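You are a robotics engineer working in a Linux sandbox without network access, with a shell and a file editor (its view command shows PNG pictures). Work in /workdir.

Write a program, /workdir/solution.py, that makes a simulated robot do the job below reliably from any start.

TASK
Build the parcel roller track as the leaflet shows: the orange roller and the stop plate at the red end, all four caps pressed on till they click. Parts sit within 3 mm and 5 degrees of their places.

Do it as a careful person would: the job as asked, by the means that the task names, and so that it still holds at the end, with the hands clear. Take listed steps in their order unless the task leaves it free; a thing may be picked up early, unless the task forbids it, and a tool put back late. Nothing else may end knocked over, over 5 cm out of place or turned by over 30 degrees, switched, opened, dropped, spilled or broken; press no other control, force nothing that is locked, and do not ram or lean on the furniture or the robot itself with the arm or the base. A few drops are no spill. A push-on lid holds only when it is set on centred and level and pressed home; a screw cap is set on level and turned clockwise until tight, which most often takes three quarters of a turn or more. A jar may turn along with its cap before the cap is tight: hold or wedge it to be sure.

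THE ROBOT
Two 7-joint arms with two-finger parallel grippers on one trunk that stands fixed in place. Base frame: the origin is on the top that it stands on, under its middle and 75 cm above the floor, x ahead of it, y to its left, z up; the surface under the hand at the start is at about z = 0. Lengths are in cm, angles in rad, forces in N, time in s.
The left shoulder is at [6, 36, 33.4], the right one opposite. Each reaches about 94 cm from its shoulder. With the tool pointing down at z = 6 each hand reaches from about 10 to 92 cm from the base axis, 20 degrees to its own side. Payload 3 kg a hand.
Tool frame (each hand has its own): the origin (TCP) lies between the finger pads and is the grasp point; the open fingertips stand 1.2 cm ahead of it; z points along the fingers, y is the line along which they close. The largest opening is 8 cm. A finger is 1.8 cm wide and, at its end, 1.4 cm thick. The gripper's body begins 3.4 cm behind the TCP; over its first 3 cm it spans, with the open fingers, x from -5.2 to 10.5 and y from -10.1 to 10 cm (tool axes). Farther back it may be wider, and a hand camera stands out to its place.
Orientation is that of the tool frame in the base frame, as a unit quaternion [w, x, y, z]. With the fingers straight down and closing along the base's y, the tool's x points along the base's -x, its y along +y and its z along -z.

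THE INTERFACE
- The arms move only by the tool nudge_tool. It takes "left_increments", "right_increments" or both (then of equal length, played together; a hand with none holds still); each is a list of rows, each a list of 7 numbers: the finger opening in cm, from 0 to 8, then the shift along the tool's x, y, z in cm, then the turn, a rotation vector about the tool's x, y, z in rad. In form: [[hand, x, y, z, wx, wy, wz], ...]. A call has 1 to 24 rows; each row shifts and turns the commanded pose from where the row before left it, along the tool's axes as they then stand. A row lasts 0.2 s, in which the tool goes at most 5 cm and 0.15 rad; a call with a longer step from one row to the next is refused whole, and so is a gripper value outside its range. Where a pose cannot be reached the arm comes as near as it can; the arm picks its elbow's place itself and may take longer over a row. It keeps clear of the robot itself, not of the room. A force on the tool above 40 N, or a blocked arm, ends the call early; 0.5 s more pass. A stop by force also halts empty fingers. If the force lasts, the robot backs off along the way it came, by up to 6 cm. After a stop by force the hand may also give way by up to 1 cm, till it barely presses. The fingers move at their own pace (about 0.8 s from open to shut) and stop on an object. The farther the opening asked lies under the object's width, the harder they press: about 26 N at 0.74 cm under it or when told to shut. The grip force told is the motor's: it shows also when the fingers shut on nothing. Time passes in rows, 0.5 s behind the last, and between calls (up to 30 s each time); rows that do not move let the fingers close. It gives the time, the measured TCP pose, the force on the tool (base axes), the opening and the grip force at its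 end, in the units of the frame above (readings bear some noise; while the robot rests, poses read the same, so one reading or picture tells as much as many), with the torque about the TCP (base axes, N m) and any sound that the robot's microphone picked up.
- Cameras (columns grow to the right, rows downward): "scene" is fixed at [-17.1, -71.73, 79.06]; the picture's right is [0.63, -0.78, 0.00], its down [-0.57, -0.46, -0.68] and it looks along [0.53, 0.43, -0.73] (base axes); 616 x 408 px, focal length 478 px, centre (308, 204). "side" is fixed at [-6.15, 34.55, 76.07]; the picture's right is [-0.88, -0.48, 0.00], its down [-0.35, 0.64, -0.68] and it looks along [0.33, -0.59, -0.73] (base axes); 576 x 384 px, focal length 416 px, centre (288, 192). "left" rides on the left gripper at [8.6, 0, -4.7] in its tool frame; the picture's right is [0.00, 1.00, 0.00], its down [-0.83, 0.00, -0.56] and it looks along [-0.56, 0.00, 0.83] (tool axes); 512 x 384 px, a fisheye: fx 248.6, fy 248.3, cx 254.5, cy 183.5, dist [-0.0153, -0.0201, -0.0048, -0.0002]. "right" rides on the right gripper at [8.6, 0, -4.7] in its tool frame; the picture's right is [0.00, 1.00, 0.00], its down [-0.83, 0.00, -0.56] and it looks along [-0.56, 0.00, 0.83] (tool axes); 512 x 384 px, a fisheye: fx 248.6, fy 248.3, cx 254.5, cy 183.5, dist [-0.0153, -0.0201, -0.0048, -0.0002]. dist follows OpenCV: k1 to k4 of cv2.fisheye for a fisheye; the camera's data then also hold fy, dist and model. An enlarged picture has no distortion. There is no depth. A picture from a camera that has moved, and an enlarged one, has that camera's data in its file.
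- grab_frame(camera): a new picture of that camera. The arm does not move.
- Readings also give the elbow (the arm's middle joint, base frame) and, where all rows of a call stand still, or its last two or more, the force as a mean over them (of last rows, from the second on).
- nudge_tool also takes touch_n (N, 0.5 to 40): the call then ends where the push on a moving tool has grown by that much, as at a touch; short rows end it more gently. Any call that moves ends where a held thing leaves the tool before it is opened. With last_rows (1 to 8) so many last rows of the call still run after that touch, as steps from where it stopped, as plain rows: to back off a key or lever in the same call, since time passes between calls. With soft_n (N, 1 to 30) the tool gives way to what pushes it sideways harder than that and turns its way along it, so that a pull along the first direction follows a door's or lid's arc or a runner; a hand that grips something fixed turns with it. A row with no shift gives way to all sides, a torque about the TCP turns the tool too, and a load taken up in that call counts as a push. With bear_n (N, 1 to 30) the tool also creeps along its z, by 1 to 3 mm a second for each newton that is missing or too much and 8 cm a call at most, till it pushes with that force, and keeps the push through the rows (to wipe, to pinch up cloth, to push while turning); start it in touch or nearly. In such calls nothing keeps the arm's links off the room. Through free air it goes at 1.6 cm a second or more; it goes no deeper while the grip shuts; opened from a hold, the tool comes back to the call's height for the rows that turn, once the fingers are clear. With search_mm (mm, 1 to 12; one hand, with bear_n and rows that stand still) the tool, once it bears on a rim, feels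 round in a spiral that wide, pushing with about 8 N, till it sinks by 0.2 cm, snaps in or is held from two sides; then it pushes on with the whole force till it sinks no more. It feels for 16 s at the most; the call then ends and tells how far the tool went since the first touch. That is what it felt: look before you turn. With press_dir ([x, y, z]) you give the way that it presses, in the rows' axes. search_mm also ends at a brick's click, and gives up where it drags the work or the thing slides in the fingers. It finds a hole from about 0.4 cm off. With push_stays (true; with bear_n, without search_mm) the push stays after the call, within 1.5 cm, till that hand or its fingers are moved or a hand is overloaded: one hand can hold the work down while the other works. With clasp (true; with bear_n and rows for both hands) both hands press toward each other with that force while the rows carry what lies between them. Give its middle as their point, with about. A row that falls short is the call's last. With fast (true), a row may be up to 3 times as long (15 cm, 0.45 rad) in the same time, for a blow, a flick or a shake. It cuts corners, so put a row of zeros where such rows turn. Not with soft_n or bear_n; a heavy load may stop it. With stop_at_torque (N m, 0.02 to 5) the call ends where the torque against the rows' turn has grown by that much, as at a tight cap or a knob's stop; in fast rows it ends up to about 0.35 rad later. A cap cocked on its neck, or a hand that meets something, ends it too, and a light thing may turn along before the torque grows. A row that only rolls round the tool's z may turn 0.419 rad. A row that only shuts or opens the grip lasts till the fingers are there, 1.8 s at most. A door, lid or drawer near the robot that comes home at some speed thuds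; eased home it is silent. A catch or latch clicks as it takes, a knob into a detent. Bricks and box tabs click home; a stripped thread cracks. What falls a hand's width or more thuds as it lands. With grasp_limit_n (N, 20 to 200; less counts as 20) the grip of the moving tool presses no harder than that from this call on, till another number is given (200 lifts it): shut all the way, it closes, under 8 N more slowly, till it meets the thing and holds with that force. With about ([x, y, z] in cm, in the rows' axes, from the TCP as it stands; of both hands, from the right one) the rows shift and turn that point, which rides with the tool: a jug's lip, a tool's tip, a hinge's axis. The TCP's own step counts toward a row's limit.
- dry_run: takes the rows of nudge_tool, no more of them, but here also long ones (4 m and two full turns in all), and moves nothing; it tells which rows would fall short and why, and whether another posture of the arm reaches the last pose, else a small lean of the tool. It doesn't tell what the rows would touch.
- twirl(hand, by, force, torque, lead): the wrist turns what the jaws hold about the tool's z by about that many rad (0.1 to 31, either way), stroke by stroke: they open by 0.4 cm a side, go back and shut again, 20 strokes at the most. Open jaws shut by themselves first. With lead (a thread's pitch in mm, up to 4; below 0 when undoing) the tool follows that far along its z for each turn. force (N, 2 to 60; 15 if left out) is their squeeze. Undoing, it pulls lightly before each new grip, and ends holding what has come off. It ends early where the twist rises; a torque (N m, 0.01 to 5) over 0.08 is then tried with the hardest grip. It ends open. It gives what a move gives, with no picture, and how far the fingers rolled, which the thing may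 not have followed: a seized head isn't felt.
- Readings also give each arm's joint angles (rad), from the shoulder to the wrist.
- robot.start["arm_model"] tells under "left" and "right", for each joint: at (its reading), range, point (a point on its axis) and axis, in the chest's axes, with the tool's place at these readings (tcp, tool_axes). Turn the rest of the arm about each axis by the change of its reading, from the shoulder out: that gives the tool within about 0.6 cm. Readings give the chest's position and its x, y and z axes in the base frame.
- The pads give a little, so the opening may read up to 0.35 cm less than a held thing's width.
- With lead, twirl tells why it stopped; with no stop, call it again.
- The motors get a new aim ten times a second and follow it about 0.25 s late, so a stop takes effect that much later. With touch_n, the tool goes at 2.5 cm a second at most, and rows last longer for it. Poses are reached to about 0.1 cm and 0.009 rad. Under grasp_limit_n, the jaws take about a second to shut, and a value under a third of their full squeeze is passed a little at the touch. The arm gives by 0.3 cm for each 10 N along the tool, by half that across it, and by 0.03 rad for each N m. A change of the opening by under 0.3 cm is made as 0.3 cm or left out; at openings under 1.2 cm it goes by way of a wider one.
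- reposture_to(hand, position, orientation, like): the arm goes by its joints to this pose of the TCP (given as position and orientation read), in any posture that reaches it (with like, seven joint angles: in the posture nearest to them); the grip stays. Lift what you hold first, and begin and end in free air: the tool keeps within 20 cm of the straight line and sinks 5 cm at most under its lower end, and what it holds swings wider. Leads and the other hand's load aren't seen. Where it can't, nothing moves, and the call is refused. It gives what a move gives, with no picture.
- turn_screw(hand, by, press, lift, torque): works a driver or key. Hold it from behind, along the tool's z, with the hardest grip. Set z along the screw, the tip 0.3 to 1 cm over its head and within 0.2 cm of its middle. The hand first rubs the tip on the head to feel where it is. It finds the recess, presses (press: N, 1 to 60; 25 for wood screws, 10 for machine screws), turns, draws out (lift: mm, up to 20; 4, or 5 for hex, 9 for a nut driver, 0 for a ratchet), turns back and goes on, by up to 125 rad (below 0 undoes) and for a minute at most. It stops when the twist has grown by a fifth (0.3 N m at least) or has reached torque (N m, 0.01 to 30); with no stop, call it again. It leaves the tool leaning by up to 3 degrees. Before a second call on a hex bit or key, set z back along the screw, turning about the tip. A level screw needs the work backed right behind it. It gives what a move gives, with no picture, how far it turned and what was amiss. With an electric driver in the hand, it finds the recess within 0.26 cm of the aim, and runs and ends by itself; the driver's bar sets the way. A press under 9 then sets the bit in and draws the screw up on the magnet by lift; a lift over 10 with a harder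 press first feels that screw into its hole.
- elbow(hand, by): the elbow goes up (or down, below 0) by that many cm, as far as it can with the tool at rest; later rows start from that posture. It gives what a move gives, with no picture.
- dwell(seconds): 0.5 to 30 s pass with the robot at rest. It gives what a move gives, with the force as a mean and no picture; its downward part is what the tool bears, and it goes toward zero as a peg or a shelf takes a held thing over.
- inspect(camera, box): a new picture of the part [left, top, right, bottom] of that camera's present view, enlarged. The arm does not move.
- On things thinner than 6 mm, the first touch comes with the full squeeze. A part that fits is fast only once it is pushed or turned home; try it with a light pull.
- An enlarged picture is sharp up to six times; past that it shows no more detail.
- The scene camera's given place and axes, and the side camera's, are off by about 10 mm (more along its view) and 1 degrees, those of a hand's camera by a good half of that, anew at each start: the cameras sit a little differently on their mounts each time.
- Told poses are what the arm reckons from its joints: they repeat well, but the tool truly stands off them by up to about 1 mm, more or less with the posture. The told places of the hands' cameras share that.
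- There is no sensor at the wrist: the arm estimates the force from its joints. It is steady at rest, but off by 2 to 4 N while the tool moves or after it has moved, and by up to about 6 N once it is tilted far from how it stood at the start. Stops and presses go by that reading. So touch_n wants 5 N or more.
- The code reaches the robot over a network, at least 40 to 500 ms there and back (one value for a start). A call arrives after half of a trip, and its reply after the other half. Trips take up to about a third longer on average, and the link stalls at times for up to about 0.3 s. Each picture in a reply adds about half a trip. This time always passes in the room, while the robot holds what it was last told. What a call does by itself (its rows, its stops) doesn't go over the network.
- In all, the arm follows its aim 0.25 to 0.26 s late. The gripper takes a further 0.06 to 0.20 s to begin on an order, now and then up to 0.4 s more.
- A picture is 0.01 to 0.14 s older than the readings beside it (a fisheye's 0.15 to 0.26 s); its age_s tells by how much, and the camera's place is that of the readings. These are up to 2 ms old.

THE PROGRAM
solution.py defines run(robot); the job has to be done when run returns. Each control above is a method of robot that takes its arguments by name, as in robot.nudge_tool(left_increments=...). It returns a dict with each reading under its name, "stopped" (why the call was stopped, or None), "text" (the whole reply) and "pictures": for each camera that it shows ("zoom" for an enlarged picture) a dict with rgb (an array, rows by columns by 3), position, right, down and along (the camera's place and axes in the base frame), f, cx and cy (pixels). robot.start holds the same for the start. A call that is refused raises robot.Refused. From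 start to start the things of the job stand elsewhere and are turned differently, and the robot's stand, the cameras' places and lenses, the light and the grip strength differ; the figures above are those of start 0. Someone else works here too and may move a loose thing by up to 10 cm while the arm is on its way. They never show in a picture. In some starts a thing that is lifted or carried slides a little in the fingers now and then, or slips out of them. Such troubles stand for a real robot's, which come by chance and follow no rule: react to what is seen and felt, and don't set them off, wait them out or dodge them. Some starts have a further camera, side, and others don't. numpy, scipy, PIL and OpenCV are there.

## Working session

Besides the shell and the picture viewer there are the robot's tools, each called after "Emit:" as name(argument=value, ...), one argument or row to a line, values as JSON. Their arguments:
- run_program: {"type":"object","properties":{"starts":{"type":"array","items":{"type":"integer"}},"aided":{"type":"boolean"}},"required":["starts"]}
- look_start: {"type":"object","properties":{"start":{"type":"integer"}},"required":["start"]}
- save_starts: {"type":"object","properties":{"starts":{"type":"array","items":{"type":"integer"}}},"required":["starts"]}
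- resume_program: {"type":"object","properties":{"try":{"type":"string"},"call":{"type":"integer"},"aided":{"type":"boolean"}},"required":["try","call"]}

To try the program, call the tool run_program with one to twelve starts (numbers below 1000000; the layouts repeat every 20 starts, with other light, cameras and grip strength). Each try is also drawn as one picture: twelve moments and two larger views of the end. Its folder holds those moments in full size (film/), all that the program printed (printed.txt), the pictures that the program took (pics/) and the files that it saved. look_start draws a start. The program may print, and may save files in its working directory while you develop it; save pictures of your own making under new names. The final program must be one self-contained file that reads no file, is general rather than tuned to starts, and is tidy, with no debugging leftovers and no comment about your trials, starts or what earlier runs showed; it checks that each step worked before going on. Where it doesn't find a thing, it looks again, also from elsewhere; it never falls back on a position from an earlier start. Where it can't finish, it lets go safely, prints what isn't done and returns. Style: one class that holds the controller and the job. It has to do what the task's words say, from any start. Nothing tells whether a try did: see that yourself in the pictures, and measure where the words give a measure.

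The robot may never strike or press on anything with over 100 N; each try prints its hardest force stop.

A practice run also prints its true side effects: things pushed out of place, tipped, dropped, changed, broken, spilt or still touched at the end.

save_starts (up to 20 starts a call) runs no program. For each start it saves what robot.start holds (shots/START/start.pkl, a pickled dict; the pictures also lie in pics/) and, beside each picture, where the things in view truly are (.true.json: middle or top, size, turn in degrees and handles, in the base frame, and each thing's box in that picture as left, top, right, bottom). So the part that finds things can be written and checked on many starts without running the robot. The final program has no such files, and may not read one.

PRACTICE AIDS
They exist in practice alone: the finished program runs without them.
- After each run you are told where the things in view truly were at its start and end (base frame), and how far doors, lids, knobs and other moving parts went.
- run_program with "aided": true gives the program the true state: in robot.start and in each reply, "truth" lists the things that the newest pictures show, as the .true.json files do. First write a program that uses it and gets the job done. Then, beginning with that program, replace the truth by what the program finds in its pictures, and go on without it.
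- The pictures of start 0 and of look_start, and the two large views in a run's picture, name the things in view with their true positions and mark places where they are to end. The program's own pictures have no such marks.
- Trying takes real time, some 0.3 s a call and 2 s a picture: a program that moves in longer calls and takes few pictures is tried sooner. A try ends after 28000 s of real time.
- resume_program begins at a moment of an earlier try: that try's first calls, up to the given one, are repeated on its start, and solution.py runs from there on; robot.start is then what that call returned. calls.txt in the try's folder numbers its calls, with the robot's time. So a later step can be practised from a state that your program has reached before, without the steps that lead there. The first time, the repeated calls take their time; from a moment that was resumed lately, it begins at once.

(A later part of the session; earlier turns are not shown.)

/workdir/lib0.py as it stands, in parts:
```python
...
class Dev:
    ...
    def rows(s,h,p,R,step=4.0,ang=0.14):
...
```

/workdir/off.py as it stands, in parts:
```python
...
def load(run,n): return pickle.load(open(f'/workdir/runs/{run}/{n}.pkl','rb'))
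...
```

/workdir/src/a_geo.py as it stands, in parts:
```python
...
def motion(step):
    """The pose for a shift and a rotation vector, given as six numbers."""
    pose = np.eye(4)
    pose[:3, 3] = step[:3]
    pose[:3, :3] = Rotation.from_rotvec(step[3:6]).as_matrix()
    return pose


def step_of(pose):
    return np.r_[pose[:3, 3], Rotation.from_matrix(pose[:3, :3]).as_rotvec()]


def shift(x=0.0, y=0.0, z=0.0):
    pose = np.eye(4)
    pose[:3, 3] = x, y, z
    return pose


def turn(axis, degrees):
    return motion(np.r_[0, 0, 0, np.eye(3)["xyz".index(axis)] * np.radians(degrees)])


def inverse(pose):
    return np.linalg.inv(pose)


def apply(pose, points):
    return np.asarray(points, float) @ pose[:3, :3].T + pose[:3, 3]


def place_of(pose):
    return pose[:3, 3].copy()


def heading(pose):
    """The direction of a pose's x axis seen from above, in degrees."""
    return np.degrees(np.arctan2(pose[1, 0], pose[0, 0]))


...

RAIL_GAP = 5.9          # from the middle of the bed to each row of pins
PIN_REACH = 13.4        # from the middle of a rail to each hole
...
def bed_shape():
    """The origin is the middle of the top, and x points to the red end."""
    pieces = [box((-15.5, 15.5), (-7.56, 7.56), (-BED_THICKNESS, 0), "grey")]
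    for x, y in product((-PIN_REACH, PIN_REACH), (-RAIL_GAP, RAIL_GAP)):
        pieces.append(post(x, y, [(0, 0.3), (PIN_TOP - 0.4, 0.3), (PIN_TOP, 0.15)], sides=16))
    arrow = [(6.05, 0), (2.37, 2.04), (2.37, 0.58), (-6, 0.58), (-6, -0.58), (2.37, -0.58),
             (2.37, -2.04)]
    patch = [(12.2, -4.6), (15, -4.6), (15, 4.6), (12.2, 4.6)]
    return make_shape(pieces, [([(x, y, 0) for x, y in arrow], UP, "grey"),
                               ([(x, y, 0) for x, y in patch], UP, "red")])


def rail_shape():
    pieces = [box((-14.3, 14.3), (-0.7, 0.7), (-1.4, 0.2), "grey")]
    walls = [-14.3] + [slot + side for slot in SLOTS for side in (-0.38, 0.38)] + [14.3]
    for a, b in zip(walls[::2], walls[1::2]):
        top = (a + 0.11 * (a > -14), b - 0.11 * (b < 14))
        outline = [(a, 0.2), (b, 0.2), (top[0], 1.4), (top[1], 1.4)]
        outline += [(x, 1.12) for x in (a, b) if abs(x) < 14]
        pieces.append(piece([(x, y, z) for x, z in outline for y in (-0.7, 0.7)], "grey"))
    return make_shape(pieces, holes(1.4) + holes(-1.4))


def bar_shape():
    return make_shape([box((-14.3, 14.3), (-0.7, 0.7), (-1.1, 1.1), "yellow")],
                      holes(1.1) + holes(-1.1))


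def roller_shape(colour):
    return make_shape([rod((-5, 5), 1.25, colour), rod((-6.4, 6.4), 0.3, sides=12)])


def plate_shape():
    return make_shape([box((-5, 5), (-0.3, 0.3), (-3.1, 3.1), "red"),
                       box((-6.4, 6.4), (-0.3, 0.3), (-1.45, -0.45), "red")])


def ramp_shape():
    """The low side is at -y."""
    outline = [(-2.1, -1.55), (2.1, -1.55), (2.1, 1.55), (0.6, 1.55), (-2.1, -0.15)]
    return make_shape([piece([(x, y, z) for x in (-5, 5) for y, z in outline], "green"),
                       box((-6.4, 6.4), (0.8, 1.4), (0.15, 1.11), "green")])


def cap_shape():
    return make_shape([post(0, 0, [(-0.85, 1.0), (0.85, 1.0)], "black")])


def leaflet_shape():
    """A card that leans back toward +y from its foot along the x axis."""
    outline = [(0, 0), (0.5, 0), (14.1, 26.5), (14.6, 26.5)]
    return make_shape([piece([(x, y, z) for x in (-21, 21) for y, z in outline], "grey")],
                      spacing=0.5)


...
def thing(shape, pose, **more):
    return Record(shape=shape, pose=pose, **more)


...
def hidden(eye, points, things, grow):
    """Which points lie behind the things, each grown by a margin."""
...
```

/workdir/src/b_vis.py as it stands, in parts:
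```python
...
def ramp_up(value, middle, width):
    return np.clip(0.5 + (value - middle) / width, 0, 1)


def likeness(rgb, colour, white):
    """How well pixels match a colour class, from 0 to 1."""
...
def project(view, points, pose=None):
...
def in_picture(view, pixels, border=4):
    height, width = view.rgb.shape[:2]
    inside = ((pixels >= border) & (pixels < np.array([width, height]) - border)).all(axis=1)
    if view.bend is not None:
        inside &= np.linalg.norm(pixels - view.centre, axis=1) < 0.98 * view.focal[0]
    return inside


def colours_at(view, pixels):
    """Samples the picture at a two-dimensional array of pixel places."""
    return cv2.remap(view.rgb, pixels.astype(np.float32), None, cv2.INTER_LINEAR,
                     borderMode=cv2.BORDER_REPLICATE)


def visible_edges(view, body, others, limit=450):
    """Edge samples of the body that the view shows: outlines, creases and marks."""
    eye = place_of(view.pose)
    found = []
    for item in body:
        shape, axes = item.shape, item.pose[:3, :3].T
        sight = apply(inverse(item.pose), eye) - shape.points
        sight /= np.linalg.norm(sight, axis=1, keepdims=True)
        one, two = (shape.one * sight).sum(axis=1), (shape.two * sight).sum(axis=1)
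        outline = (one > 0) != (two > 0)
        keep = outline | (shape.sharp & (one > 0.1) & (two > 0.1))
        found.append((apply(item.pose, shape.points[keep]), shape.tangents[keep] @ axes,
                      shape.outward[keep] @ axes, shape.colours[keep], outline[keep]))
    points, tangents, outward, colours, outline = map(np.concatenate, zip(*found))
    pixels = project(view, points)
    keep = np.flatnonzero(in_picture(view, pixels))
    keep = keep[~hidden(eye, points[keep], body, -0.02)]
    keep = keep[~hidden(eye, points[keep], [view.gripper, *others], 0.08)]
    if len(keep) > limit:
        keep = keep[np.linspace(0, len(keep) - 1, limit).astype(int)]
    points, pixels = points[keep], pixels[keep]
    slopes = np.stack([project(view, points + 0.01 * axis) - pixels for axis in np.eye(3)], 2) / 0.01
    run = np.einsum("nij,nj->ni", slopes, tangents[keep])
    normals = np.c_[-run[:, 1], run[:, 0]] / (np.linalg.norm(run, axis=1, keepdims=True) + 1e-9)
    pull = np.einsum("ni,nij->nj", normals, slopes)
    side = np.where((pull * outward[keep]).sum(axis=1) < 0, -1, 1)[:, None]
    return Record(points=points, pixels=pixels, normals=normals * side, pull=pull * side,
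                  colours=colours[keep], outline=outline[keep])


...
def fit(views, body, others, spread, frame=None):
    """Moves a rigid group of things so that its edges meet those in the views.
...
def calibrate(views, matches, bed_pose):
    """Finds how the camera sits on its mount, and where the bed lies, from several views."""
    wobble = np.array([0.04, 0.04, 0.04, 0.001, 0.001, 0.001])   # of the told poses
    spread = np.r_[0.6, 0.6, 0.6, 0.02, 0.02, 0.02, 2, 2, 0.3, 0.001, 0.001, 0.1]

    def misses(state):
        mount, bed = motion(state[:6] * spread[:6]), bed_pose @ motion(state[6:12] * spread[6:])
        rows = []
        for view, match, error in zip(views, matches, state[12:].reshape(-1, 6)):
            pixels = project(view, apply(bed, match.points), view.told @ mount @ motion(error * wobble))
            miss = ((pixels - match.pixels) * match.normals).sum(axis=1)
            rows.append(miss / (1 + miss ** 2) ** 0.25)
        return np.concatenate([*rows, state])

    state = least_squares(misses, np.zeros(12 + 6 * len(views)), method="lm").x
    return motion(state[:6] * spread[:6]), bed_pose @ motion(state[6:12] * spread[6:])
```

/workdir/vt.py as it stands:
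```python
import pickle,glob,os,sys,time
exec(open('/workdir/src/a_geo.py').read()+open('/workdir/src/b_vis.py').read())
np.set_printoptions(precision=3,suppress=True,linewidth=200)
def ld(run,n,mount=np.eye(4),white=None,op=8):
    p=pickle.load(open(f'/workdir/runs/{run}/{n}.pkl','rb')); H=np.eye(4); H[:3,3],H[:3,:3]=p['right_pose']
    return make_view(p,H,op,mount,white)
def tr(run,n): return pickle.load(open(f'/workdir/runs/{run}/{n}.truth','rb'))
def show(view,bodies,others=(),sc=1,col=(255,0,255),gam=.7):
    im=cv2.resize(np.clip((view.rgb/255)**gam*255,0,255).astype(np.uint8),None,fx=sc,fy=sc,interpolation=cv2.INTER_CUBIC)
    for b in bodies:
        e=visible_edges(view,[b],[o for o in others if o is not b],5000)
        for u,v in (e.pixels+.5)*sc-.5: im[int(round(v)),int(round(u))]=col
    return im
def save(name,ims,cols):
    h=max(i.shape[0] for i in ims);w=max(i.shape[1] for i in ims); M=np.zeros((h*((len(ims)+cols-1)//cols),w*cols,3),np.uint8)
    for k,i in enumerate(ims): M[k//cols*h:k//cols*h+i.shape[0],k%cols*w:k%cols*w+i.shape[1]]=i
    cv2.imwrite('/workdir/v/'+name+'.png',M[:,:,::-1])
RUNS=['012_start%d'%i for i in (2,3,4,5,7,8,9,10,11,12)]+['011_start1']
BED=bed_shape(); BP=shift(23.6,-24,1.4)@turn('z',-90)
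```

```bash
cd /workdir; python - <<'E'
s=open('src/a_geo.py').read()
s=s.replace("RAIL_GAP = 5.9          #","RAIL_GAP = 5.85         #")
s=s.replace("""    arrow = [(6.05, 0), (2.37, 2.04), (2.37, 0.58), (-6, 0.58), (-6, -0.58), (2.37, -0.58),
             (2.37, -2.04)]
    patch = [(12.2, -4.6), (15, -4.6), (15, 4.6), (12.2, 4.6)]""","""    arrow = [(6.09, 0), (2.39, 2.05), (2.39, 0.585), (-6, 0.585), (-6, -0.585), (2.39, -0.585),
             (2.39, -2.05)]
    patch = [(12.22, -4.61), (15.03, -4.61), (15.03, 4.61), (12.22, 4.61)]""")
open('src/a_geo.py','w').write(s)
s=open('src/b_vis.py').read()
s=s.replace("2, 2, 0.3, 0.001, 0.001, 0.1]","2, 2, 0.3, 0.005, 0.005, 0.1]")
open('src/b_vis.py','w').write(s)
E
cat > src/c_find.py <<'E'


# ----------------------------------------------------------------------------------- parts

SAME = [np.eye(4)]
END_FOR_END = [np.eye(4), turn("z", 180)]
SEARCH_AREA = (8.0, 60.0, -80.0, 36.0)      # x from, to, y from, to
CELL = 0.25


def kind(name, shape, colour, footprint, twins=SAME):
    """`footprint` is the length, width and height of the block that the part looks like;
    `twins` are the turns that leave the part unchanged."""
    return Record(name=name, shape=shape, colour=colour, footprint=footprint, twins=twins)


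BED = kind("bed", bed_shape(), "grey", (31, 15.1, 0.8))
LEAFLET = kind("leaflet", leaflet_shape(), "grey", (42, 5, 0.2))
RAIL = kind("rail", rail_shape(), "grey", (28.6, 1.4, 2.8), END_FOR_END)
BAR = kind("guide bar", bar_shape(), "yellow", (28.6, 1.4, 2.2), END_FOR_END)
BLUE_ROLLER = kind("blue roller", roller_shape("blue"), "blue", (10, 2.2, 2.5), END_FOR_END)
ORANGE_ROLLER = kind("orange roller", roller_shape("orange"), "orange", (10, 2.2, 2.5), END_FOR_END)
PLATE = kind("stop plate", plate_shape(), "red", (10, 0.7, 6.2), END_FOR_END)
RAMP = kind("ramp", ramp_shape(), "green", (10, 4.2, 3.1))
CAP = kind("cap", cap_shape(), "black", (1.8, 1.8, 1.7))


def evidence(views, colour, levels, blockers):
    """A map from above of where a block between two levels could have the given colour."""
    x0, x1, y0, y1 = SEARCH_AREA
    xs, ys = np.meshgrid(np.arange(x0, x1, CELL), np.arange(y0, y1, CELL))
    total, weight = np.full(xs.shape, 0.003), np.full(xs.shape, 0.01)
    for view in views:
        match, known = np.ones(xs.shape), np.ones(xs.shape)
        for z in levels:
            points = np.stack([xs, ys, np.full(xs.shape, z)], axis=2)
            pixels = project(view, points.reshape(-1, 3))
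            known *= in_picture(view, pixels).reshape(xs.shape)
            rgb = colours_at(view, pixels.reshape(*xs.shape, 2))
            match = np.minimum(match, likeness(rgb, colour, view.white))
        coarse = points[1::3, 1::3]
        covered = hidden(place_of(view.pose), coarse.reshape(-1, 3), [view.gripper, *blockers], 0.2)
        covered = np.float32(covered.reshape(coarse.shape[:2]))
        known *= cv2.resize(covered, xs.shape[::-1]) < 0.1
        known *= (25 / np.linalg.norm(points - place_of(view.pose), axis=2)) ** 3
        total += known * match
        weight += known
    return np.float32(total / weight), xs, ys


def block_places(views, colour, size, floor, blockers, count):
    """The likeliest poses of a coloured block that lies on a level."""
    length, width, height = size
    levels = floor + 0.2 * height, floor + 0.8 * height
    shown, xs, ys = evidence(views, colour, levels, blockers)
    half = np.ceil((np.hypot(length, width) / 2 + 1.5) / CELL)
    across, down = np.meshgrid(*[np.arange(-half, half + 1) * CELL] * 2)
    best, angles = np.full(shown.shape, -1.0), np.zeros(shown.shape)
    for angle in np.arange(0, np.pi, 1.0 / length):
        a = np.abs(across * np.cos(angle) + down * np.sin(angle)) - length / 2
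        b = np.abs(down * np.cos(angle) - across * np.sin(angle)) - width / 2
        inside = ramp_up(-np.maximum(a, b), 0, CELL)
        ring = np.abs(np.maximum(a, b) - 0.8) < 0.5
        score = cv2.filter2D(shown, -1, inside / inside.sum() - 0.8 * ring / ring.sum())
        angles[score > best] = angle
        best = np.maximum(best, score)
    places = []
    while len(places) < count and best.max() > 0.25:
        at = np.unravel_index(np.argmax(best), best.shape)
        pose = shift(xs[at], ys[at], floor + height / 2) @ turn("z", np.degrees(angles[at]))
        places.append(pose)
        local = apply(inverse(pose), np.stack([xs, ys, 0 * xs], axis=2))
        best[(np.abs(local[..., 0]) < 0.7 * length + 0.3) & (np.abs(local[..., 1]) < width / 2 + 0.9)] = -1
    return places


def best_views(views, point, count):
    """The views that show a point from nearest."""
    showing = [view for view in views if in_picture(view, project(view, [point]), 15)[0]]
    return sorted(showing, key=lambda view: np.linalg.norm(place_of(view.pose) - point))[:count]
E
sed -i "s#open('/workdir/src/b_vis.py').read())#open('/workdir/src/b_vis.py').read()+open('/workdir/src/c_find.py').read())#; s/^BED=bed_shape(); //" vt.py
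cat > t.py <<'E'
from vt import *
cal={}
NAMES={'rail':'rail','guide bar':'bar','blue roller':'blue','orange roller':'orange','stop plate':'stop','ramp':'ramp','cap':'cap'}
for run in RUNS[int(sys.argv[1]):int(sys.argv[2])]:
    t0=time.time(); sv=ld(run,'survey'); white=sv.white; mount=np.eye(4)
    c=[p@tw@shift(z=.4) for p in block_places([sv],'grey',BED.footprint,.6,[],2) for tw in END_FOR_END]
    F=[fit([sv],[thing(BED.shape,p)],[],(.8,.8,.5,.015,.015,.04)) for p in c]; f=max(F,key=lambda f:len(f.matches.points)); bp=f.pose
    print(run,[(round(f.support,2),len(f.matches.points)) for f in F],step_of(inverse(BP)@bp))
    bp=shift(bp[0,3],bp[1,3],1.4)@turn('z',heading(bp))
    for it in range(2):
        V=[ld(run,'cal%d'%i,mount,white) for i in range(6)]
        F=[fit([v],[thing(BED.shape,bp)],[],(1,1,.5,.015,.015,.03) if it==0 else (.1,.1,.1,.003,.003,.003)) for v in V]
        mount,bp=calibrate(V,[f.matches for f in F],bp)
    cal[run]=(mount,bp,white); fix=BP@inverse(bp)
    V=[ld(run,n,mount,white) for n in ['survey','s_rails']+['cal%d'%i for i in range(6)]]
    f=fit(V[:1],[thing(BED.shape,bp)],[],(.3,.3,.3,.005,.005,.005)); print('  bed',step_of(inverse(BP)@bp),'fisheye',step_of(inverse(bp)@f.pose),round(time.time()-t0,1))
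    T=[t for n in ['survey','s_rails','cal4'] for t in tr(run,n)]
    world=[thing(BED.shape,bp)]
    c=[p@turn('z',180*(p[0,1]<0))@shift(0,-2.5,0) for p in block_places(V,'grey',LEAFLET.footprint,0,world,2)]
    F=[fit(best_views(V,place_of(p),4),[thing(LEAFLET.shape,p)],world,(.8,.8,.1,.03,.03,.04)) for p in c]
    print('  leaf',[(place_of(p),place_of(f.pose),round(heading(f.pose),1),step_of(turn('z',-heading(f.pose))@f.pose)[3],round(f.support,2)) for p,f in zip(c,F)])
    world.append(thing(LEAFLET.shape,F[0].pose))
    for K,n in ((PLATE,1),(RAMP,1),(BAR,2),(RAIL,2),(BLUE_ROLLER,4),(ORANGE_ROLLER,1),(CAP,4)):
        out=[]
        for p in block_places(V,K.colour,K.footprint,.7,world,n+2):
            F=[fit(best_views(V,place_of(p),4),[thing(K.shape,p@tw)],world,(.4,.4,.2,.003,.003,.04 if K is not CAP else .001)) for tw in (END_FOR_END if K is RAMP else SAME)]
            f=max(F,key=lambda f:f.support); q=fix@f.pose
            t=min([t for t in T if NAMES[K.name] in t['name']],key=lambda t:np.linalg.norm(t['centre']-place_of(q)))
            e=place_of(q)-t['centre']
            out.append('%s %s %.1f'%(np.round([f.support for f in F],2),np.round(e,2),(heading(q)-t['yaw']+45)%90-45 if K is not CAP else 0))
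            if f.support>.5 and len(out)<=n: world.append(thing(K.shape,f.pose))
        print('  ',K.name,' | '.join(out))
    print('  t',round(time.time()-t0,1))
pickle.dump(cal,open('cal%s.pkl'%sys.argv[1],'wb'))
save('a',[show(v,world,world) for v in V[:6]],3)
E
python t.py 0 3
```

```text
012_start2 [(np.float64(0.91), 340), (np.float64(0.93), 425), (np.float64(0.64), 276), (np.float64(0.63), 224)] [-0.126  0.369 -0.009 -0.003 -0.011  0.017]
  bed [ 0.058 -0.158  0.015 -0.003 -0.003  0.001] fisheye [ 0.037 -0.08   0.033 -0.    -0.003  0.001] 1.8
  leaf [(array([ 46.   , -24.502,   0.1  ]), array([ 45.626, -24.68 ,   0.197]), np.float64(-89.6), np.float64(-0.03348476688666877), np.float64(0.95)), (array([ 53.225, -26.963,   0.1  ]), array([ 56.403, -25.607,   0.186]), np.float64(-118.5), np.float64(-0.010105562486008055), np.float64(0.43))]
   stop plate [0.93] [ 0.05 -0.02  0.05] 0.0 | [0.19] [-14.8  -22.12  -0.24] 0.2 | [0.04] [-0.5   0.18 -0.22] 16.1
   ramp [0.57 0.92] [-0.   -0.01  0.02] -0.1 | [0.04 0.04] [-2.98 -2.79  0.14] 1.0 | [0.06 0.01] [-3.04  3.02 -0.2 ] -1.6
   guide bar [0.99] [ 0.   -0.02  0.12] 0.1 | [0.99] [0.02 0.04 0.06] 0.1 | [0.08] [-21.19  -0.12   0.05] 0.6 | [0.08] [-20.    -0.1    0.01] 0.5
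   rail [0.44] [ 16.05 -24.92   0.42] -0.2 | [0.41] [  0.31 -19.32  -0.08] 0.0 | [0.65] [-12.86 -19.03  -1.54] -0.0 | [0.46] [16.41 -5.49  0.22] 0.0
   blue roller [0.91] [ 0.02 -0.05 -0.09] 0.1 | [0.92] [ 0.06 -0.17 -0.16] -0.5 | [0.89] [ 0.03 -0.14 -0.02] 0.1 | [0.85] [-0.06 -0.39 -0.14] -0.0 | [0.27] [-7.16 -0.11 -0.21] -0.0 | [0.02] [-1.58 51.51  0.06] 0.1
   orange roller [0.9] [-0.05 -0.32 -0.19] -0.9 | [0.15] [14.82  6.37 -0.07] -0.3 | [0.02] [-1.58 58.01  0.06] 0.1
   cap [1.] [ 0.01 -0.01 -0.07] 0.0 | [0.97] [ 0.01 -0.02 -0.14] 0.0 | [0.94] [ 0.02 -0.02 -0.08] 0.0 | [0.86] [ 0.03 -0.02 -0.08] 0.0 | [0.44] [-17.3    1.85   0.02] 0.0 | [0.41] [-20.27  -6.07  -0.48] 0.0
  t 8.7
012_start3 [(np.float64(0.89), 326), (np.float64(0.86), 403), (np.float64(0.37), 153), (np.float64(0.35), 137)] [ 0.799  0.313 -0.449  0.003 -0.025  0.005]
  bed [ 0.057  0.076  0.008  0.    -0.004  0.007] fisheye [ 0.138 -0.066 -0.054 -0.    -0.004  0.002] 1.8
  leaf [(array([ 46.25 , -24.252,   0.1  ]), array([ 45.774, -23.718,   0.432]), np.float64(-90.4), np.float64(-0.01511858295329216), np.float64(0.96)), (array([ 51.887, -26.684,   0.1  ]), array([ 52.422, -24.303,   0.018]), np.float64(-106.8), np.float64(-0.01942410973068134), np.float64(0.34))]
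   stop plate [0.91] [ 0.04 -0.02  0.05] 0.1 | [0.18] [-15.06 -22.15  -0.25] -0.1 | [0.2] [ 0.27  0.51 -0.36] 5.2
   ramp [0.6  0.76] [-0.03  0.04  0.09] -0.1 | [0.08 0.02] [ 3.65  2.32 -0.41] -8.5 | [0.   0.02] [-3.33 -3.01  0.38] -4.5
   guide bar [0.99] [ 0.16  0.12 -0.02] 0.1 | [0.94] [ 0.08  0.19 -0.32] 0.0 | [0.09] [-20.21  -0.3   -0.03] 2.2 | [0.47] [20.72  1.07  0.27] -1.7
   rail [0.42] [ 16.26 -24.81   0.26] -0.0 | [0.36] [  0.34 -19.39  -0.06] 0.4 | [0.79] [-12.91 -18.99  -1.73] 0.0 | [0.44] [16.39 -5.43  0.25] 0.1
   blue roller [0.9] [-0.01 -0.2  -0.19] -0.0 | [0.83] [ 0.07 -0.23 -0.06] -0.7 | [0.87] [ 0.   -0.33 -0.15] 0.3 | [0.91] [ 0.09 -0.24 -0.11] -0.2 | [0.25] [ 7.22 -0.16 -0.19] 0.7 | [0.01] [-1.52 51.57 -0.05] -0.0
   orange roller [0.91] [-0.03 -0.23 -0.14] -0.3 | [0.11] [ 0.25  6.33 -0.14] -1.5 | [0.01] [-1.52 58.07 -0.05] -0.0
   cap [0.96] [ 0.01 -0.03 -0.13] 0.0 | [0.86] [ 0.03 -0.02 -0.14] 0.0 | [0.65] [-0.01  0.07 -0.09] 0.0 | [0.78] [ 0.03  0.   -0.12] 0.0 | [0.52] [-4.55 -3.57 -0.32] 0.0 | [0.45] [-15.71   2.75  -0.69] 0.0
  t 8.4
012_start4 [(np.float64(0.95), 347), (np.float64(0.94), 428), (np.float64(0.36), 149), (np.float64(0.34), 123)] [-0.325 -0.295  0.338  0.001  0.006  0.008]
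  bed [-0.104 -0.039  0.005 -0.    -0.003 -0.005] fisheye [-0.036 -0.031 -0.067  0.004 -0.004  0.002] 1.7
  leaf [(array([ 46.   , -24.252,   0.1  ]), array([ 45.628, -23.842,   0.469]), np.float64(-91.1), np.float64(-0.022178050467472465), np.float64(0.96)), (array([ 51.657, -26.877,   0.1  ]), array([ 52.295, -24.586,   0.064]), np.float64(-107.6), np.float64(-0.01767257789209492), np.float64(0.28))]
   stop plate [0.87] [ 0.03 -0.03  0.09] 0.2 | [0.18] [-15.13 -22.15  -0.6 ] 0.6 | [0.11] [ 1.29  6.42 -0.33] -17.2
   ramp [0.6  0.93] [-0.05  0.03  0.11] -0.2 | [0.14 0.02] [ 3.2   2.55 -0.22] -5.8 | [0.01 0.  ] [-3.11 -2.73 -0.32] -0.2
   guide bar [0.89] [-0.05 -0.09  0.19] 0.1 | [0.98] [-0.05 -0.01  0.13] 0.1 | [0.06] [-19.76  -0.04  -0.22] 0.3 | [0.07] [-20.53  -1.9    0.22] 1.7
   rail [0.44] [ 20.78 -24.72   0.32] 0.8 | [0.38] [  5.01 -18.74  -0.8 ] 1.1 | [0.72] [ -8.43 -18.09  -1.8 ] 1.0 | [0.38] [ 16.26 -10.7    0.36] 0.0
   blue roller [0.88] [0.03 0.03 0.02] -0.3 | [0.84] [-0.01  0.12  0.14] -0.4 | [0.86] [-0.03  0.08  0.1 ] 0.0 | [0.85] [-0.18 -0.57 -0.28] 0.6 | [0.24] [-7.16  0.16  0.11] -0.1 | [0.02] [-1.65 52.02 -0.21] -0.3
   orange roller [0.86] [-0.05 -0.07 -0.03] -0.3 | [0.02] [-1.65 58.52 -0.21] -0.3 | [0.04] [16.58 58.46 -0.17] 0.1
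   cap [1.] [-0.02  0.05  0.04] 0.0 | [0.94] [ 0.03 -0.02 -0.07] 0.0 | [0.88] [-0.01 -0.04 -0.03] 0.0 | [0.76] [ 0.   -0.02 -0.15] 0.0 | [0.56] [-6.85  2.47 -0.42] 0.0 | [0.11] [-20.42   2.19   0.31] 0.0
  t 8.7
```

```bash
cd /workdir; python - <<'E'
s=open('src/c_find.py').read()
s=s.replace("    levels = floor + 0.2 * height, floor + 0.8 * height\n","    levels = floor + 0.8 * height, floor + 0.2 * height\n")
open('src/c_find.py','w').write(s)
s=open('src/a_geo.py').read()
s=s.replace("(14.1, 26.5), (14.6, 26.5)","(14.6, 26.5), (15.1, 26.5)")
open('src/a_geo.py','w').write(s)
s=open('t.py').read()
s=s.replace("print(run,[(round(f.support,2),len(f.matches.points)) for f in F],step_of(inverse(BP)@bp))","print(run,np.array([len(f.matches.points) for f in F]))")
s=s.replace("    print('  leaf',","    if 0: print('  leaf',").replace("        print('  ',K.name,' | '.join(out))","        if K in (RAIL,CAP,RAMP): print('  ',K.name,' | '.join([o[:o.index(']')+1] if i>=n else o for i,o in enumerate(out)]))").replace("K in (RAIL,CAP,RAMP)","K.name in ('rail','cap','ramp')").replace("    print('  t',","    if 0: print('  t',").replace("; print('  bed',","; 0 and print('  bed',")
open('t.py','w').write(s)
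E
(python t.py 0 6 > o1.txt & python t.py 6 11 > o2.txt; wait); cat o1.txt o2.txt | tr -s ' '; python -c "
import pickle;a=pickle.load(open('cal0.pkl','rb'));a.update(pickle.load(open('cal6.pkl','rb')));pickle.dump(a,open('cal.pkl','wb'))"; cp t.py tfind.py
```

```text
012_start2 [340 425 276 224]
 ramp [0.57 0.92] [-0. -0.01 0.02] -0.1 | [0.1 0.05]
 rail [0.44] [ 16.08 -24.9 0.44] -0.1 | [0.19] [14.69 -5.7 0.53] 0.0 | [0.64] | [0.37]
 cap [1.] [ 0.01 -0.01 -0.07] 0.0 | [0.97] [ 0.01 -0.02 -0.14] 0.0 | [0.94] [ 0.02 -0.02 -0.08] 0.0 | [0.86] [ 0.03 -0.02 -0.08] 0.0 | [0.42] | [0.32]
012_start3 [326 403 153 137]
 ramp [0.6 0.76] [-0.03 0.04 0.09] -0.1 | [0.08 0.02]
 rail [0.45] [ 16.43 -25.55 0.14] 0.1 | [0.45] [26.21 -0.27 -0.03] -1.4 | [0.57] | [0.12]
 cap [0.96] [ 0.01 -0.03 -0.13] 0.0 | [0.86] [ 0.03 -0.02 -0.14] 0.0 | [0.65] [-0.01 0.07 -0.09] 0.0 | [0.78] [ 0.03 0. -0.12] 0.0
012_start4 [347 428 149 123]
 ramp [0.6 0.93] [-0.05 0.03 0.11] -0.2 | [0.14 0.02]
 rail [0.42] [ 20.8 -13.54 0.31] 0.9 | [0.62] [-0.03 -0.14 0.25] 0.1 | [0.38] | [0.11]
 cap [1.] [-0.02 0.05 0.04] 0.0 | [0.94] [ 0.03 -0.02 -0.07] 0.0 | [0.88] [-0.01 -0.04 -0.03] 0.0 | [0.76] [ 0. -0.02 -0.15] 0.0
012_start5 [335 422 152 158]
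 ramp [0.6 0.95] [-0.02 0.02 0.07] -0.1 | [0.09 0.02]
 rail [0.47] [ 16.4 -12.01 0.07] -0.0 | [0.66] [ 0. -0.06 0.25] -0.0 | [0.38] | [0.14]
 cap [1.] [ 0.02 -0. -0.08] 0.0 | [0.99] [ 0.03 -0.06 -0.19] 0.0 | [0.98] [ 0.04 -0.01 -0.12] 0.0 | [0.94] [ 0.02 -0. -0.1 ] 0.0
012_start7 [328 416 158 132]
 ramp [0.51 0.9 ] [ 0. -0.02 0.06] -0.6 | [0.07 0.1 ] | [0.02 0.01]
 rail [0.14] [ 15.73 -24.89 -0.74] -0.5 | [0.64] [-0. -0.08 0.26] -0.0 | [0.36] | [0.26]
 cap [1.] [ 0.02 -0.03 -0.13] 0.0 | [0.88] [ 0.01 -0.03 -0.17] 0.0 | [0.82] [ 0.03 -0.01 -0.09] 0.0 | [0.94] [ 0.05 -0.02 -0.13] 0.0
012_start8 [352 437 156 168]
 ramp [0.59 0.93] [-0. 0. 0.04] -0.1 | [0.03 0.02]
 rail [0.23] [ 16.6 -12.01 -0.37] -0.4 | [0.61] [-0.02 0.02 0.12] 0.1 | [0.45] | [0.4]
 cap [1.] [ 0.03 -0.02 -0.12] 0.0 | [0.97] [ 0.03 -0.02 -0.1 ] 0.0 | [0.89] [ 0.03 0.03 -0.13] 0.0 | [0.88] [ 0.02 -0.02 -0.14] 0.0
012_start9 [336 420 152 143]
 ramp [0.59 0.9 ] [-0.03 0.04 0.11] -0.2 | [0.12 0.03]
 rail [0.48] [ 16.33 -15.14 0.27] -0.1 | [0.65] [ 0.01 -0.02 0.15] 0.1 | [0.39] | [0.15]
 cap [0.98] [ 0.02 -0.02 -0.09] 0.0 | [0.86] [ 0.03 -0.01 -0.11] 0.0 | [0.94] [ 0.05 -0.01 -0.13] 0.0 | [0.68] [ 0.02 -0.03 -0.14] 0.0
012_start10 [333 411 166 167]
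 ramp [0.59 0.94] [ 0. -0. 0.03] -0.2 | [0.1 0.03]
 rail [0.45] [ 16.4 -12.04 0.03] -0.0 | [0.63] [ 0.01 -0.03 0.18] 0.1 | [0.37] | [0.41]
 cap [1.] [-0. 0.01 -0.01] 0.0 | [0.97] [ 0.01 -0.02 -0.12] 0.0 | [0.95] [ 0.02 -0.01 -0.09] 0.0 | [0.87] [ 0.01 -0.05 -0.04] 0.0 | [0.27]
012_start11 [341 423 151 155]
 ramp [0.62 0.93] [-0.02 0.01 0.1 ] -0.1 | [0.11 0.03]
 rail [0.49] [ 16.4 -11.92 0.2 ] 0.1 | [0.61] [-0.03 -0.05 0.19] 0.1 | [0.16] | [0.11]
 cap [0.97] [ 0.04 -0.01 -0.1 ] 0.0 | [0.92] [ 0.03 -0.01 -0.09] 0.0 | [1.] [ 0.02 -0.01 -0.07] 0.0 | [0.9] [ 0.02 -0.04 -0.15] 0.0
012_start12 [351 435 263 235]
 ramp [0.61 0.95] [-0.01 -0. 0.05] -0.1 | [0.11 0.04]
 rail [0.48] [ 16.44 -11.97 0.08] 0.1 | [0.61] [-0. -0.08 0.2 ] 0.1 | [0.29] | [0.11]
 cap [1.] [ 0.02 0.01 -0.07] 0.0 | [0.98] [ 0.03 -0.04 -0.17] 0.0 | [0.96] [ 0.02 -0.01 -0.03] 0.0 | [0.99] [ 0.04 -0.01 -0.09] 0.0 | [0.12]
011_start1 [348 428 169 157]
 ramp [0.56 0.86] [-0.02 0.02 0.09] -0.0 | [0.1 0.03]
 rail [0.49] [ 16.39 -14.08 0.13] -0.1 | [0.72] [ 0. -0.04 0.16] 0.0 | [0.13] | [0.59]
 cap [0.89] [ 0.01 0. -0.07] 0.0 | [0.93] [ 0.02 -0.02 -0.05] 0.0 | [0.88] [ 0.01 -0. -0.13] 0.0 | [0.86] [ 0.01 -0.01 -0.08] 0.0 | [0.22] | [0.45]
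```

```bash
cd /workdir; cat > t.py <<'E'
from vt import *
cal=pickle.load(open('cal.pkl','rb')); ims=[]
for run in [RUNS[i] for i in (0,1,6,10)]:
    mount,bp,white=cal[run]
    V=[ld(run,n,mount,white) for n in ['s_rails','survey']+['cal%d'%i for i in range(6)]]
    v=V[0]; ims.append(show(v,[])[:400,56:440]); ims.append(np.repeat((likeness(v.rgb,'grey',white)*255).astype(np.uint8)[...,None],3,2)[:400,56:440])
    e=evidence(V,'grey',(3.4,),[thing(BED.shape,bp)])[0]; ims.append(np.repeat((e*255).astype(np.uint8)[...,None],3,2)[64:])
o=[np.hstack(ims[i:i+3]) for i in range(0,12,3)]
save('a',o,2)
E
python t.py
```

```text
(no output)
```

View /workdir/v/a.png

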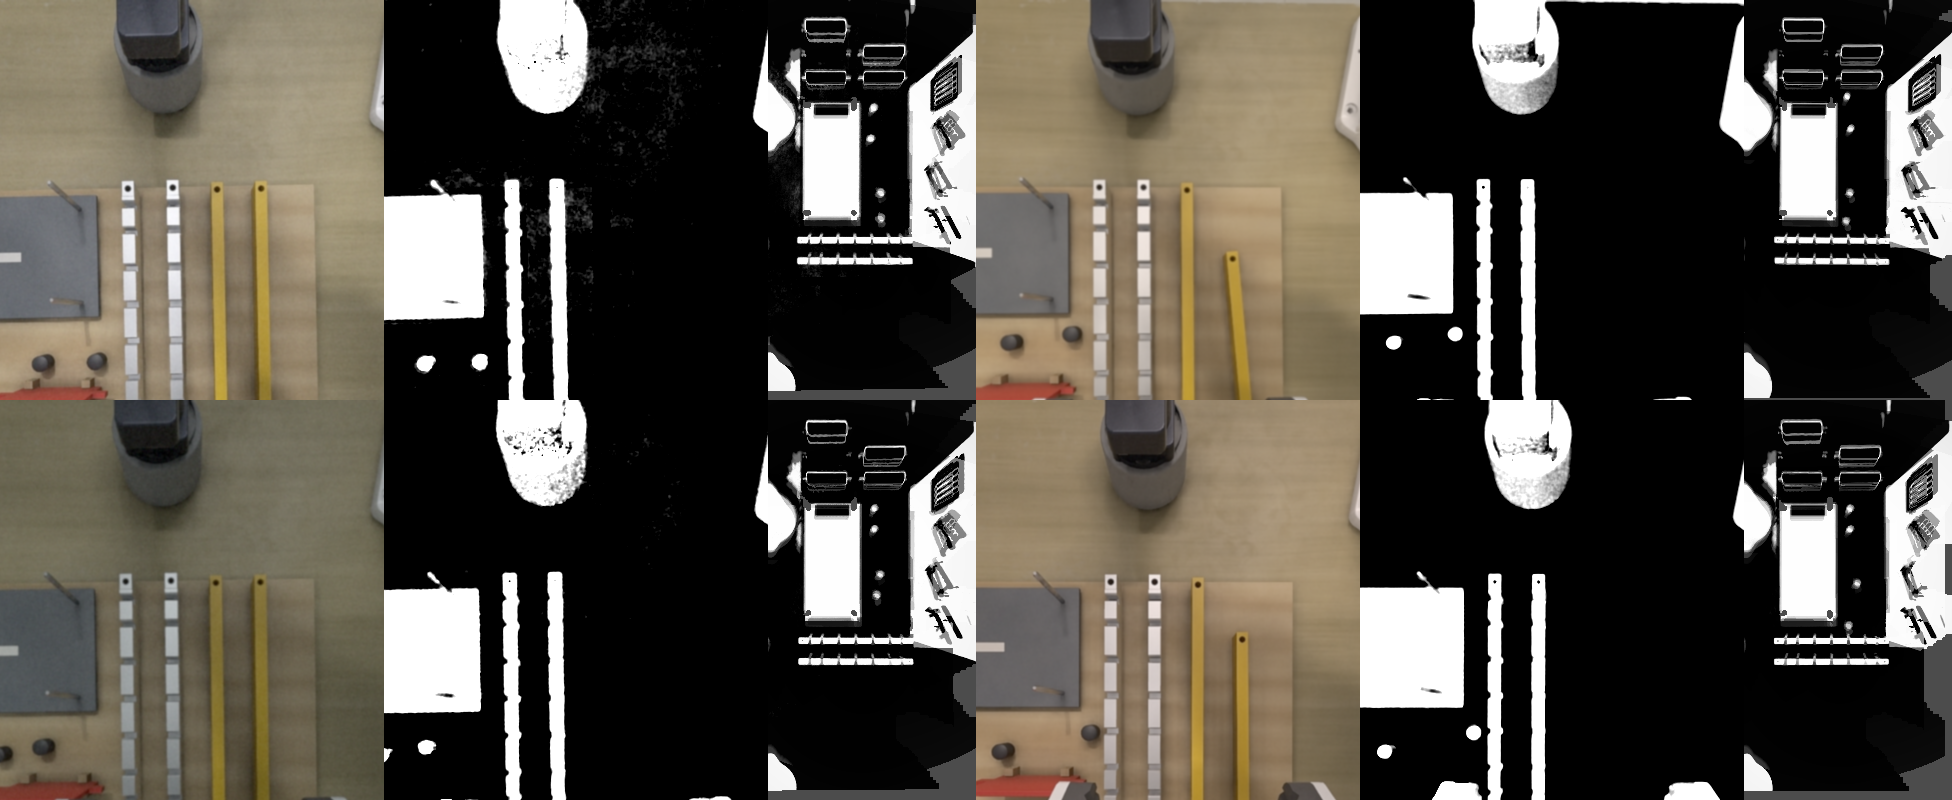

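```bash
cd /workdir; python - <<'E'
s=open('src/b_vis.py').read()
s=s.replace("""        found.append((apply(item.pose, shape.points[keep]), shape.tangents[keep] @ axes,
                      shape.outward[keep] @ axes, shape.colours[keep], outline[keep]))
""","""        outward = shape.outward
        if "metal" in shape.colours:    # its sides mirror what is around, so only tops count
            first, second = shape.one @ axes[:, 2] > 0.7, shape.two @ axes[:, 2] > 0.7
            keep = outline = (first & (one > 0.1)) | (second & (two > 0.1))
            outward = np.where((first != second)[:, None],
                               np.where(first[:, None], shape.two, shape.one), outward)
        found.append((apply(item.pose, shape.points[keep]), shape.tangents[keep] @ axes,
                      outward[keep] @ axes, shape.colours[keep], outline[keep]))
""")
open('src/b_vis.py','w').write(s)
s=open('src/a_geo.py').read()
s=s.replace('(-1.4, 0.2), "grey")','(-1.4, 0.2), "metal")').replace('for y in (-0.7, 0.7)], "grey"))','for y in (-0.7, 0.7)], "metal"))')
open('src/a_geo.py','w').write(s)
s=open('src/c_find.py').read()
s=s.replace('rail_shape(), "grey"','rail_shape(), "metal"').replace("    levels = floor + 0.8 * height, floor + 0.2 * height\n","    levels = floor + height * np.array([1.0] if colour == \"metal\" else [0.8, 0.2])\n")
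open('src/c_find.py','w').write(s)
E
python tfind.py 0 2 | grep rail | tr -s ' '
cat > t.py <<'E'
from vt import *
r='006_start0';q='004_start0'; white=ld('006_start0','rf0').white; mount=np.eye(4); bp=BP
for it in range(3):
    V=[ld(r,'rb%d'%i,mount,white) for i in range(7)]
    F=[fit([v],[thing(BED.shape,bp)],[],(1,1,.5,.015,.015,.03) if it==0 else (.1,.1,.1,.003,.003,.003)) for v in V]
    mount,bp=calibrate(V,[f.matches for f in F],bp)
print(step_of(mount),step_of(inverse(BP)@bp)); pickle.dump((mount,bp,white),open('cal_s0.pkl','wb')); fix=BP@inverse(bp)
def isright(run,n):
    p=pickle.load(open(f'runs/{run}/{n}.pkl','rb')); return np.linalg.norm(p['position']-p['right_pose'][0])<11
ims=[]
def dims(K,pose,names,knots,rad=None):
    V=[ld(a,b,mount,white) for a,b in names if isright(a,b)]
    pose=fit(V,[thing(K.shape,inverse(fix)@pose)],[],(.2,.2,.1,.003,.003,.01)).pose
    F=[(v,fit([v],[thing(K.shape,pose)],[],(.04,.04,.04,.002,.002,.004))) for v in V]; F=[(v,f.matches) for v,f in F if f.seen]
    n=sum(len(k[2]) for k in knots)
    def deform(P,g):
        Q=P.copy(); i=0
        for ax,sym,ks in knots:
            d=g[i:i+len(ks)]; i+=len(ks)
            if isinstance(ax,tuple):
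                rr=np.linalg.norm(P[:,ax],axis=1); Q[:,ax]+=P[:,ax]/rr[:,None]*np.interp(rr,ks,d)[:,None]
            else: Q[:,ax]+=np.sign(P[:,ax])*np.interp(abs(P[:,ax]),ks,d) if sym else np.interp(P[:,ax],ks,d)
        return Q
    def res(s):
        b=pose@motion(np.r_[s[:3],s[3:6]*.01]); rows=[]
        for (v,M),e in zip(F,s[6+n:].reshape(-1,3)):
            x=((project(v,apply(b,deform(M.points,s[6:6+n]))+e*.02)-M.pixels)*M.normals).sum(1); rows.append(x/(1+(x/.5)**2)**.25/.6)
        return np.concatenate(rows+[s[6+n:],s[6:6+n]/.1,s[:6]/.1])
    s=least_squares(res,np.zeros(6+n+3*len(F)),method='lm').x; i=6
    print(K.name,len(F),place_of(fix@pose@motion(np.r_[s[:3],0,0,0])))
    for ax,sym,ks in knots: print('   ',ax,np.array(ks),'->',ks+s[i:i+len(ks)]); i+=len(ks)
    for v,M in F[:3]: ims.append(show(v,[thing(K.shape,pose)],col=(255,255,0)))
dims(RAMP,shift(39.2,-33,2.15)@turn('z',-90),[(q,'ramp2'),(q,'ramp')]+[(r,'rramp%d'%i) for i in range(6,-1,-1)],[(0,1,[5,6.4]),(1,0,[-2.1,.6,.8,1.4,2.1]),(2,0,[-1.55,-.15,.15,1.11,1.55])])
dims(PLATE,shift(40.3,-13.5,3.9)@turn('z',-90),[(q,'stop2'),(q,'stop')]+[(r,'rstop%d'%i) for i in range(6,-1,-1)],[(0,1,[5,6.4]),(1,1,[.3]),(2,0,[-3.1,-1.45,-.45,3.1])])
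dims(BLUE_ROLLER,shift(22.4,-45.6,2.1),[(r,'rroll%d'%i) for i in range(6,-1,-1)],[(0,1,[5,6.4]),((1,2),0,[.3,1.25])])
dims(CAP,shift(36.8,-21,1.45),[(q,'cap')]+[(r,'rb%d'%i) for i in range(7)]+[(r,'rstop%d'%i) for i in range(7)],[(2,1,[.85]),((0,1),0,[1.])])
dims(RAIL,shift(29.8,-4,2),[(q,'railz%d'%i) for i in range(4)]+[(r,'rb%d'%i) for i in range(7)],[(0,1,[.38,.49,3.81,3.92,4.68,4.79,8.11,8.22,8.98,9.09,11.11,11.22,11.98,12.09,12.99,13.81,14.3]),(1,1,[.41,.7]),(2,0,[.2,1.4])])
save('a',[cv2.resize(i,None,fx=.8,fy=.8,interpolation=cv2.INTER_AREA) for i in ims],5)
E
python t.py
```

```text
 rail [0.99] [ 0.04 -0.02 0.11] 0.1 | [0.97] [ 0.04 -0.02 0.1 ] 0.0 | [0.4] | [0.43]
 rail [0.95] [0.18 0.08 0.01] 0.0 | [0.9] [0.06 0.07 0. ] -0.0 | [0.35] | [0.36]
[-0.374  0.331  0.543 -0.007  0.006  0.005] [ 0.101 -0.014 -0.06  -0.004  0.    -0.002]
ramp 8 [ 39.27  -33.013   2.157]
    0 [5.  6.4] -> [5.005 6.414]
    1 [-2.1  0.6  0.8  1.4  2.1] -> [-2.11   0.597  0.808  1.411  2.102]
    2 [-1.55 -0.15  0.15  1.11  1.55] -> [-1.581 -0.172  0.19   1.122  1.556]
stop plate 8 [ 40.347 -13.489   3.998]
    0 [5.  6.4] -> [4.976 6.411]
    1 [0.3] -> [0.281]
    2 [-3.1  -1.45 -0.45  3.1 ] -> [-3.094 -1.379 -0.435  3.047]
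blue roller 2 [ 22.334 -45.505   2.107]
    0 [5.  6.4] -> [4.961 6.436]
    (1, 2) [0.3  1.25] -> [0.298 1.257]
cap 13 [ 36.853 -21.003   1.429]
    2 [0.85] -> [0.732]
    (0, 1) [1.] -> [0.998]
rail 5 [29.821 -3.984  2.08 ]
    0 [ 0.38  0.49  3.81  3.92  4.68  4.79  8.11  8.22  8.98  9.09 11.11 11.22 11.98 12.09 12.99 13.81 14.3 ] -> [ 0.38   0.465  3.826  3.92   4.68   4.777  8.131  8.22   8.98   9.088 11.146 11.22  11.98  12.098 13.052 13.797 14.303]
    1 [0.41 0.7 ] -> [0.359 0.708]
    2 [0.2 1.4] -> [0.196 1.395]
```

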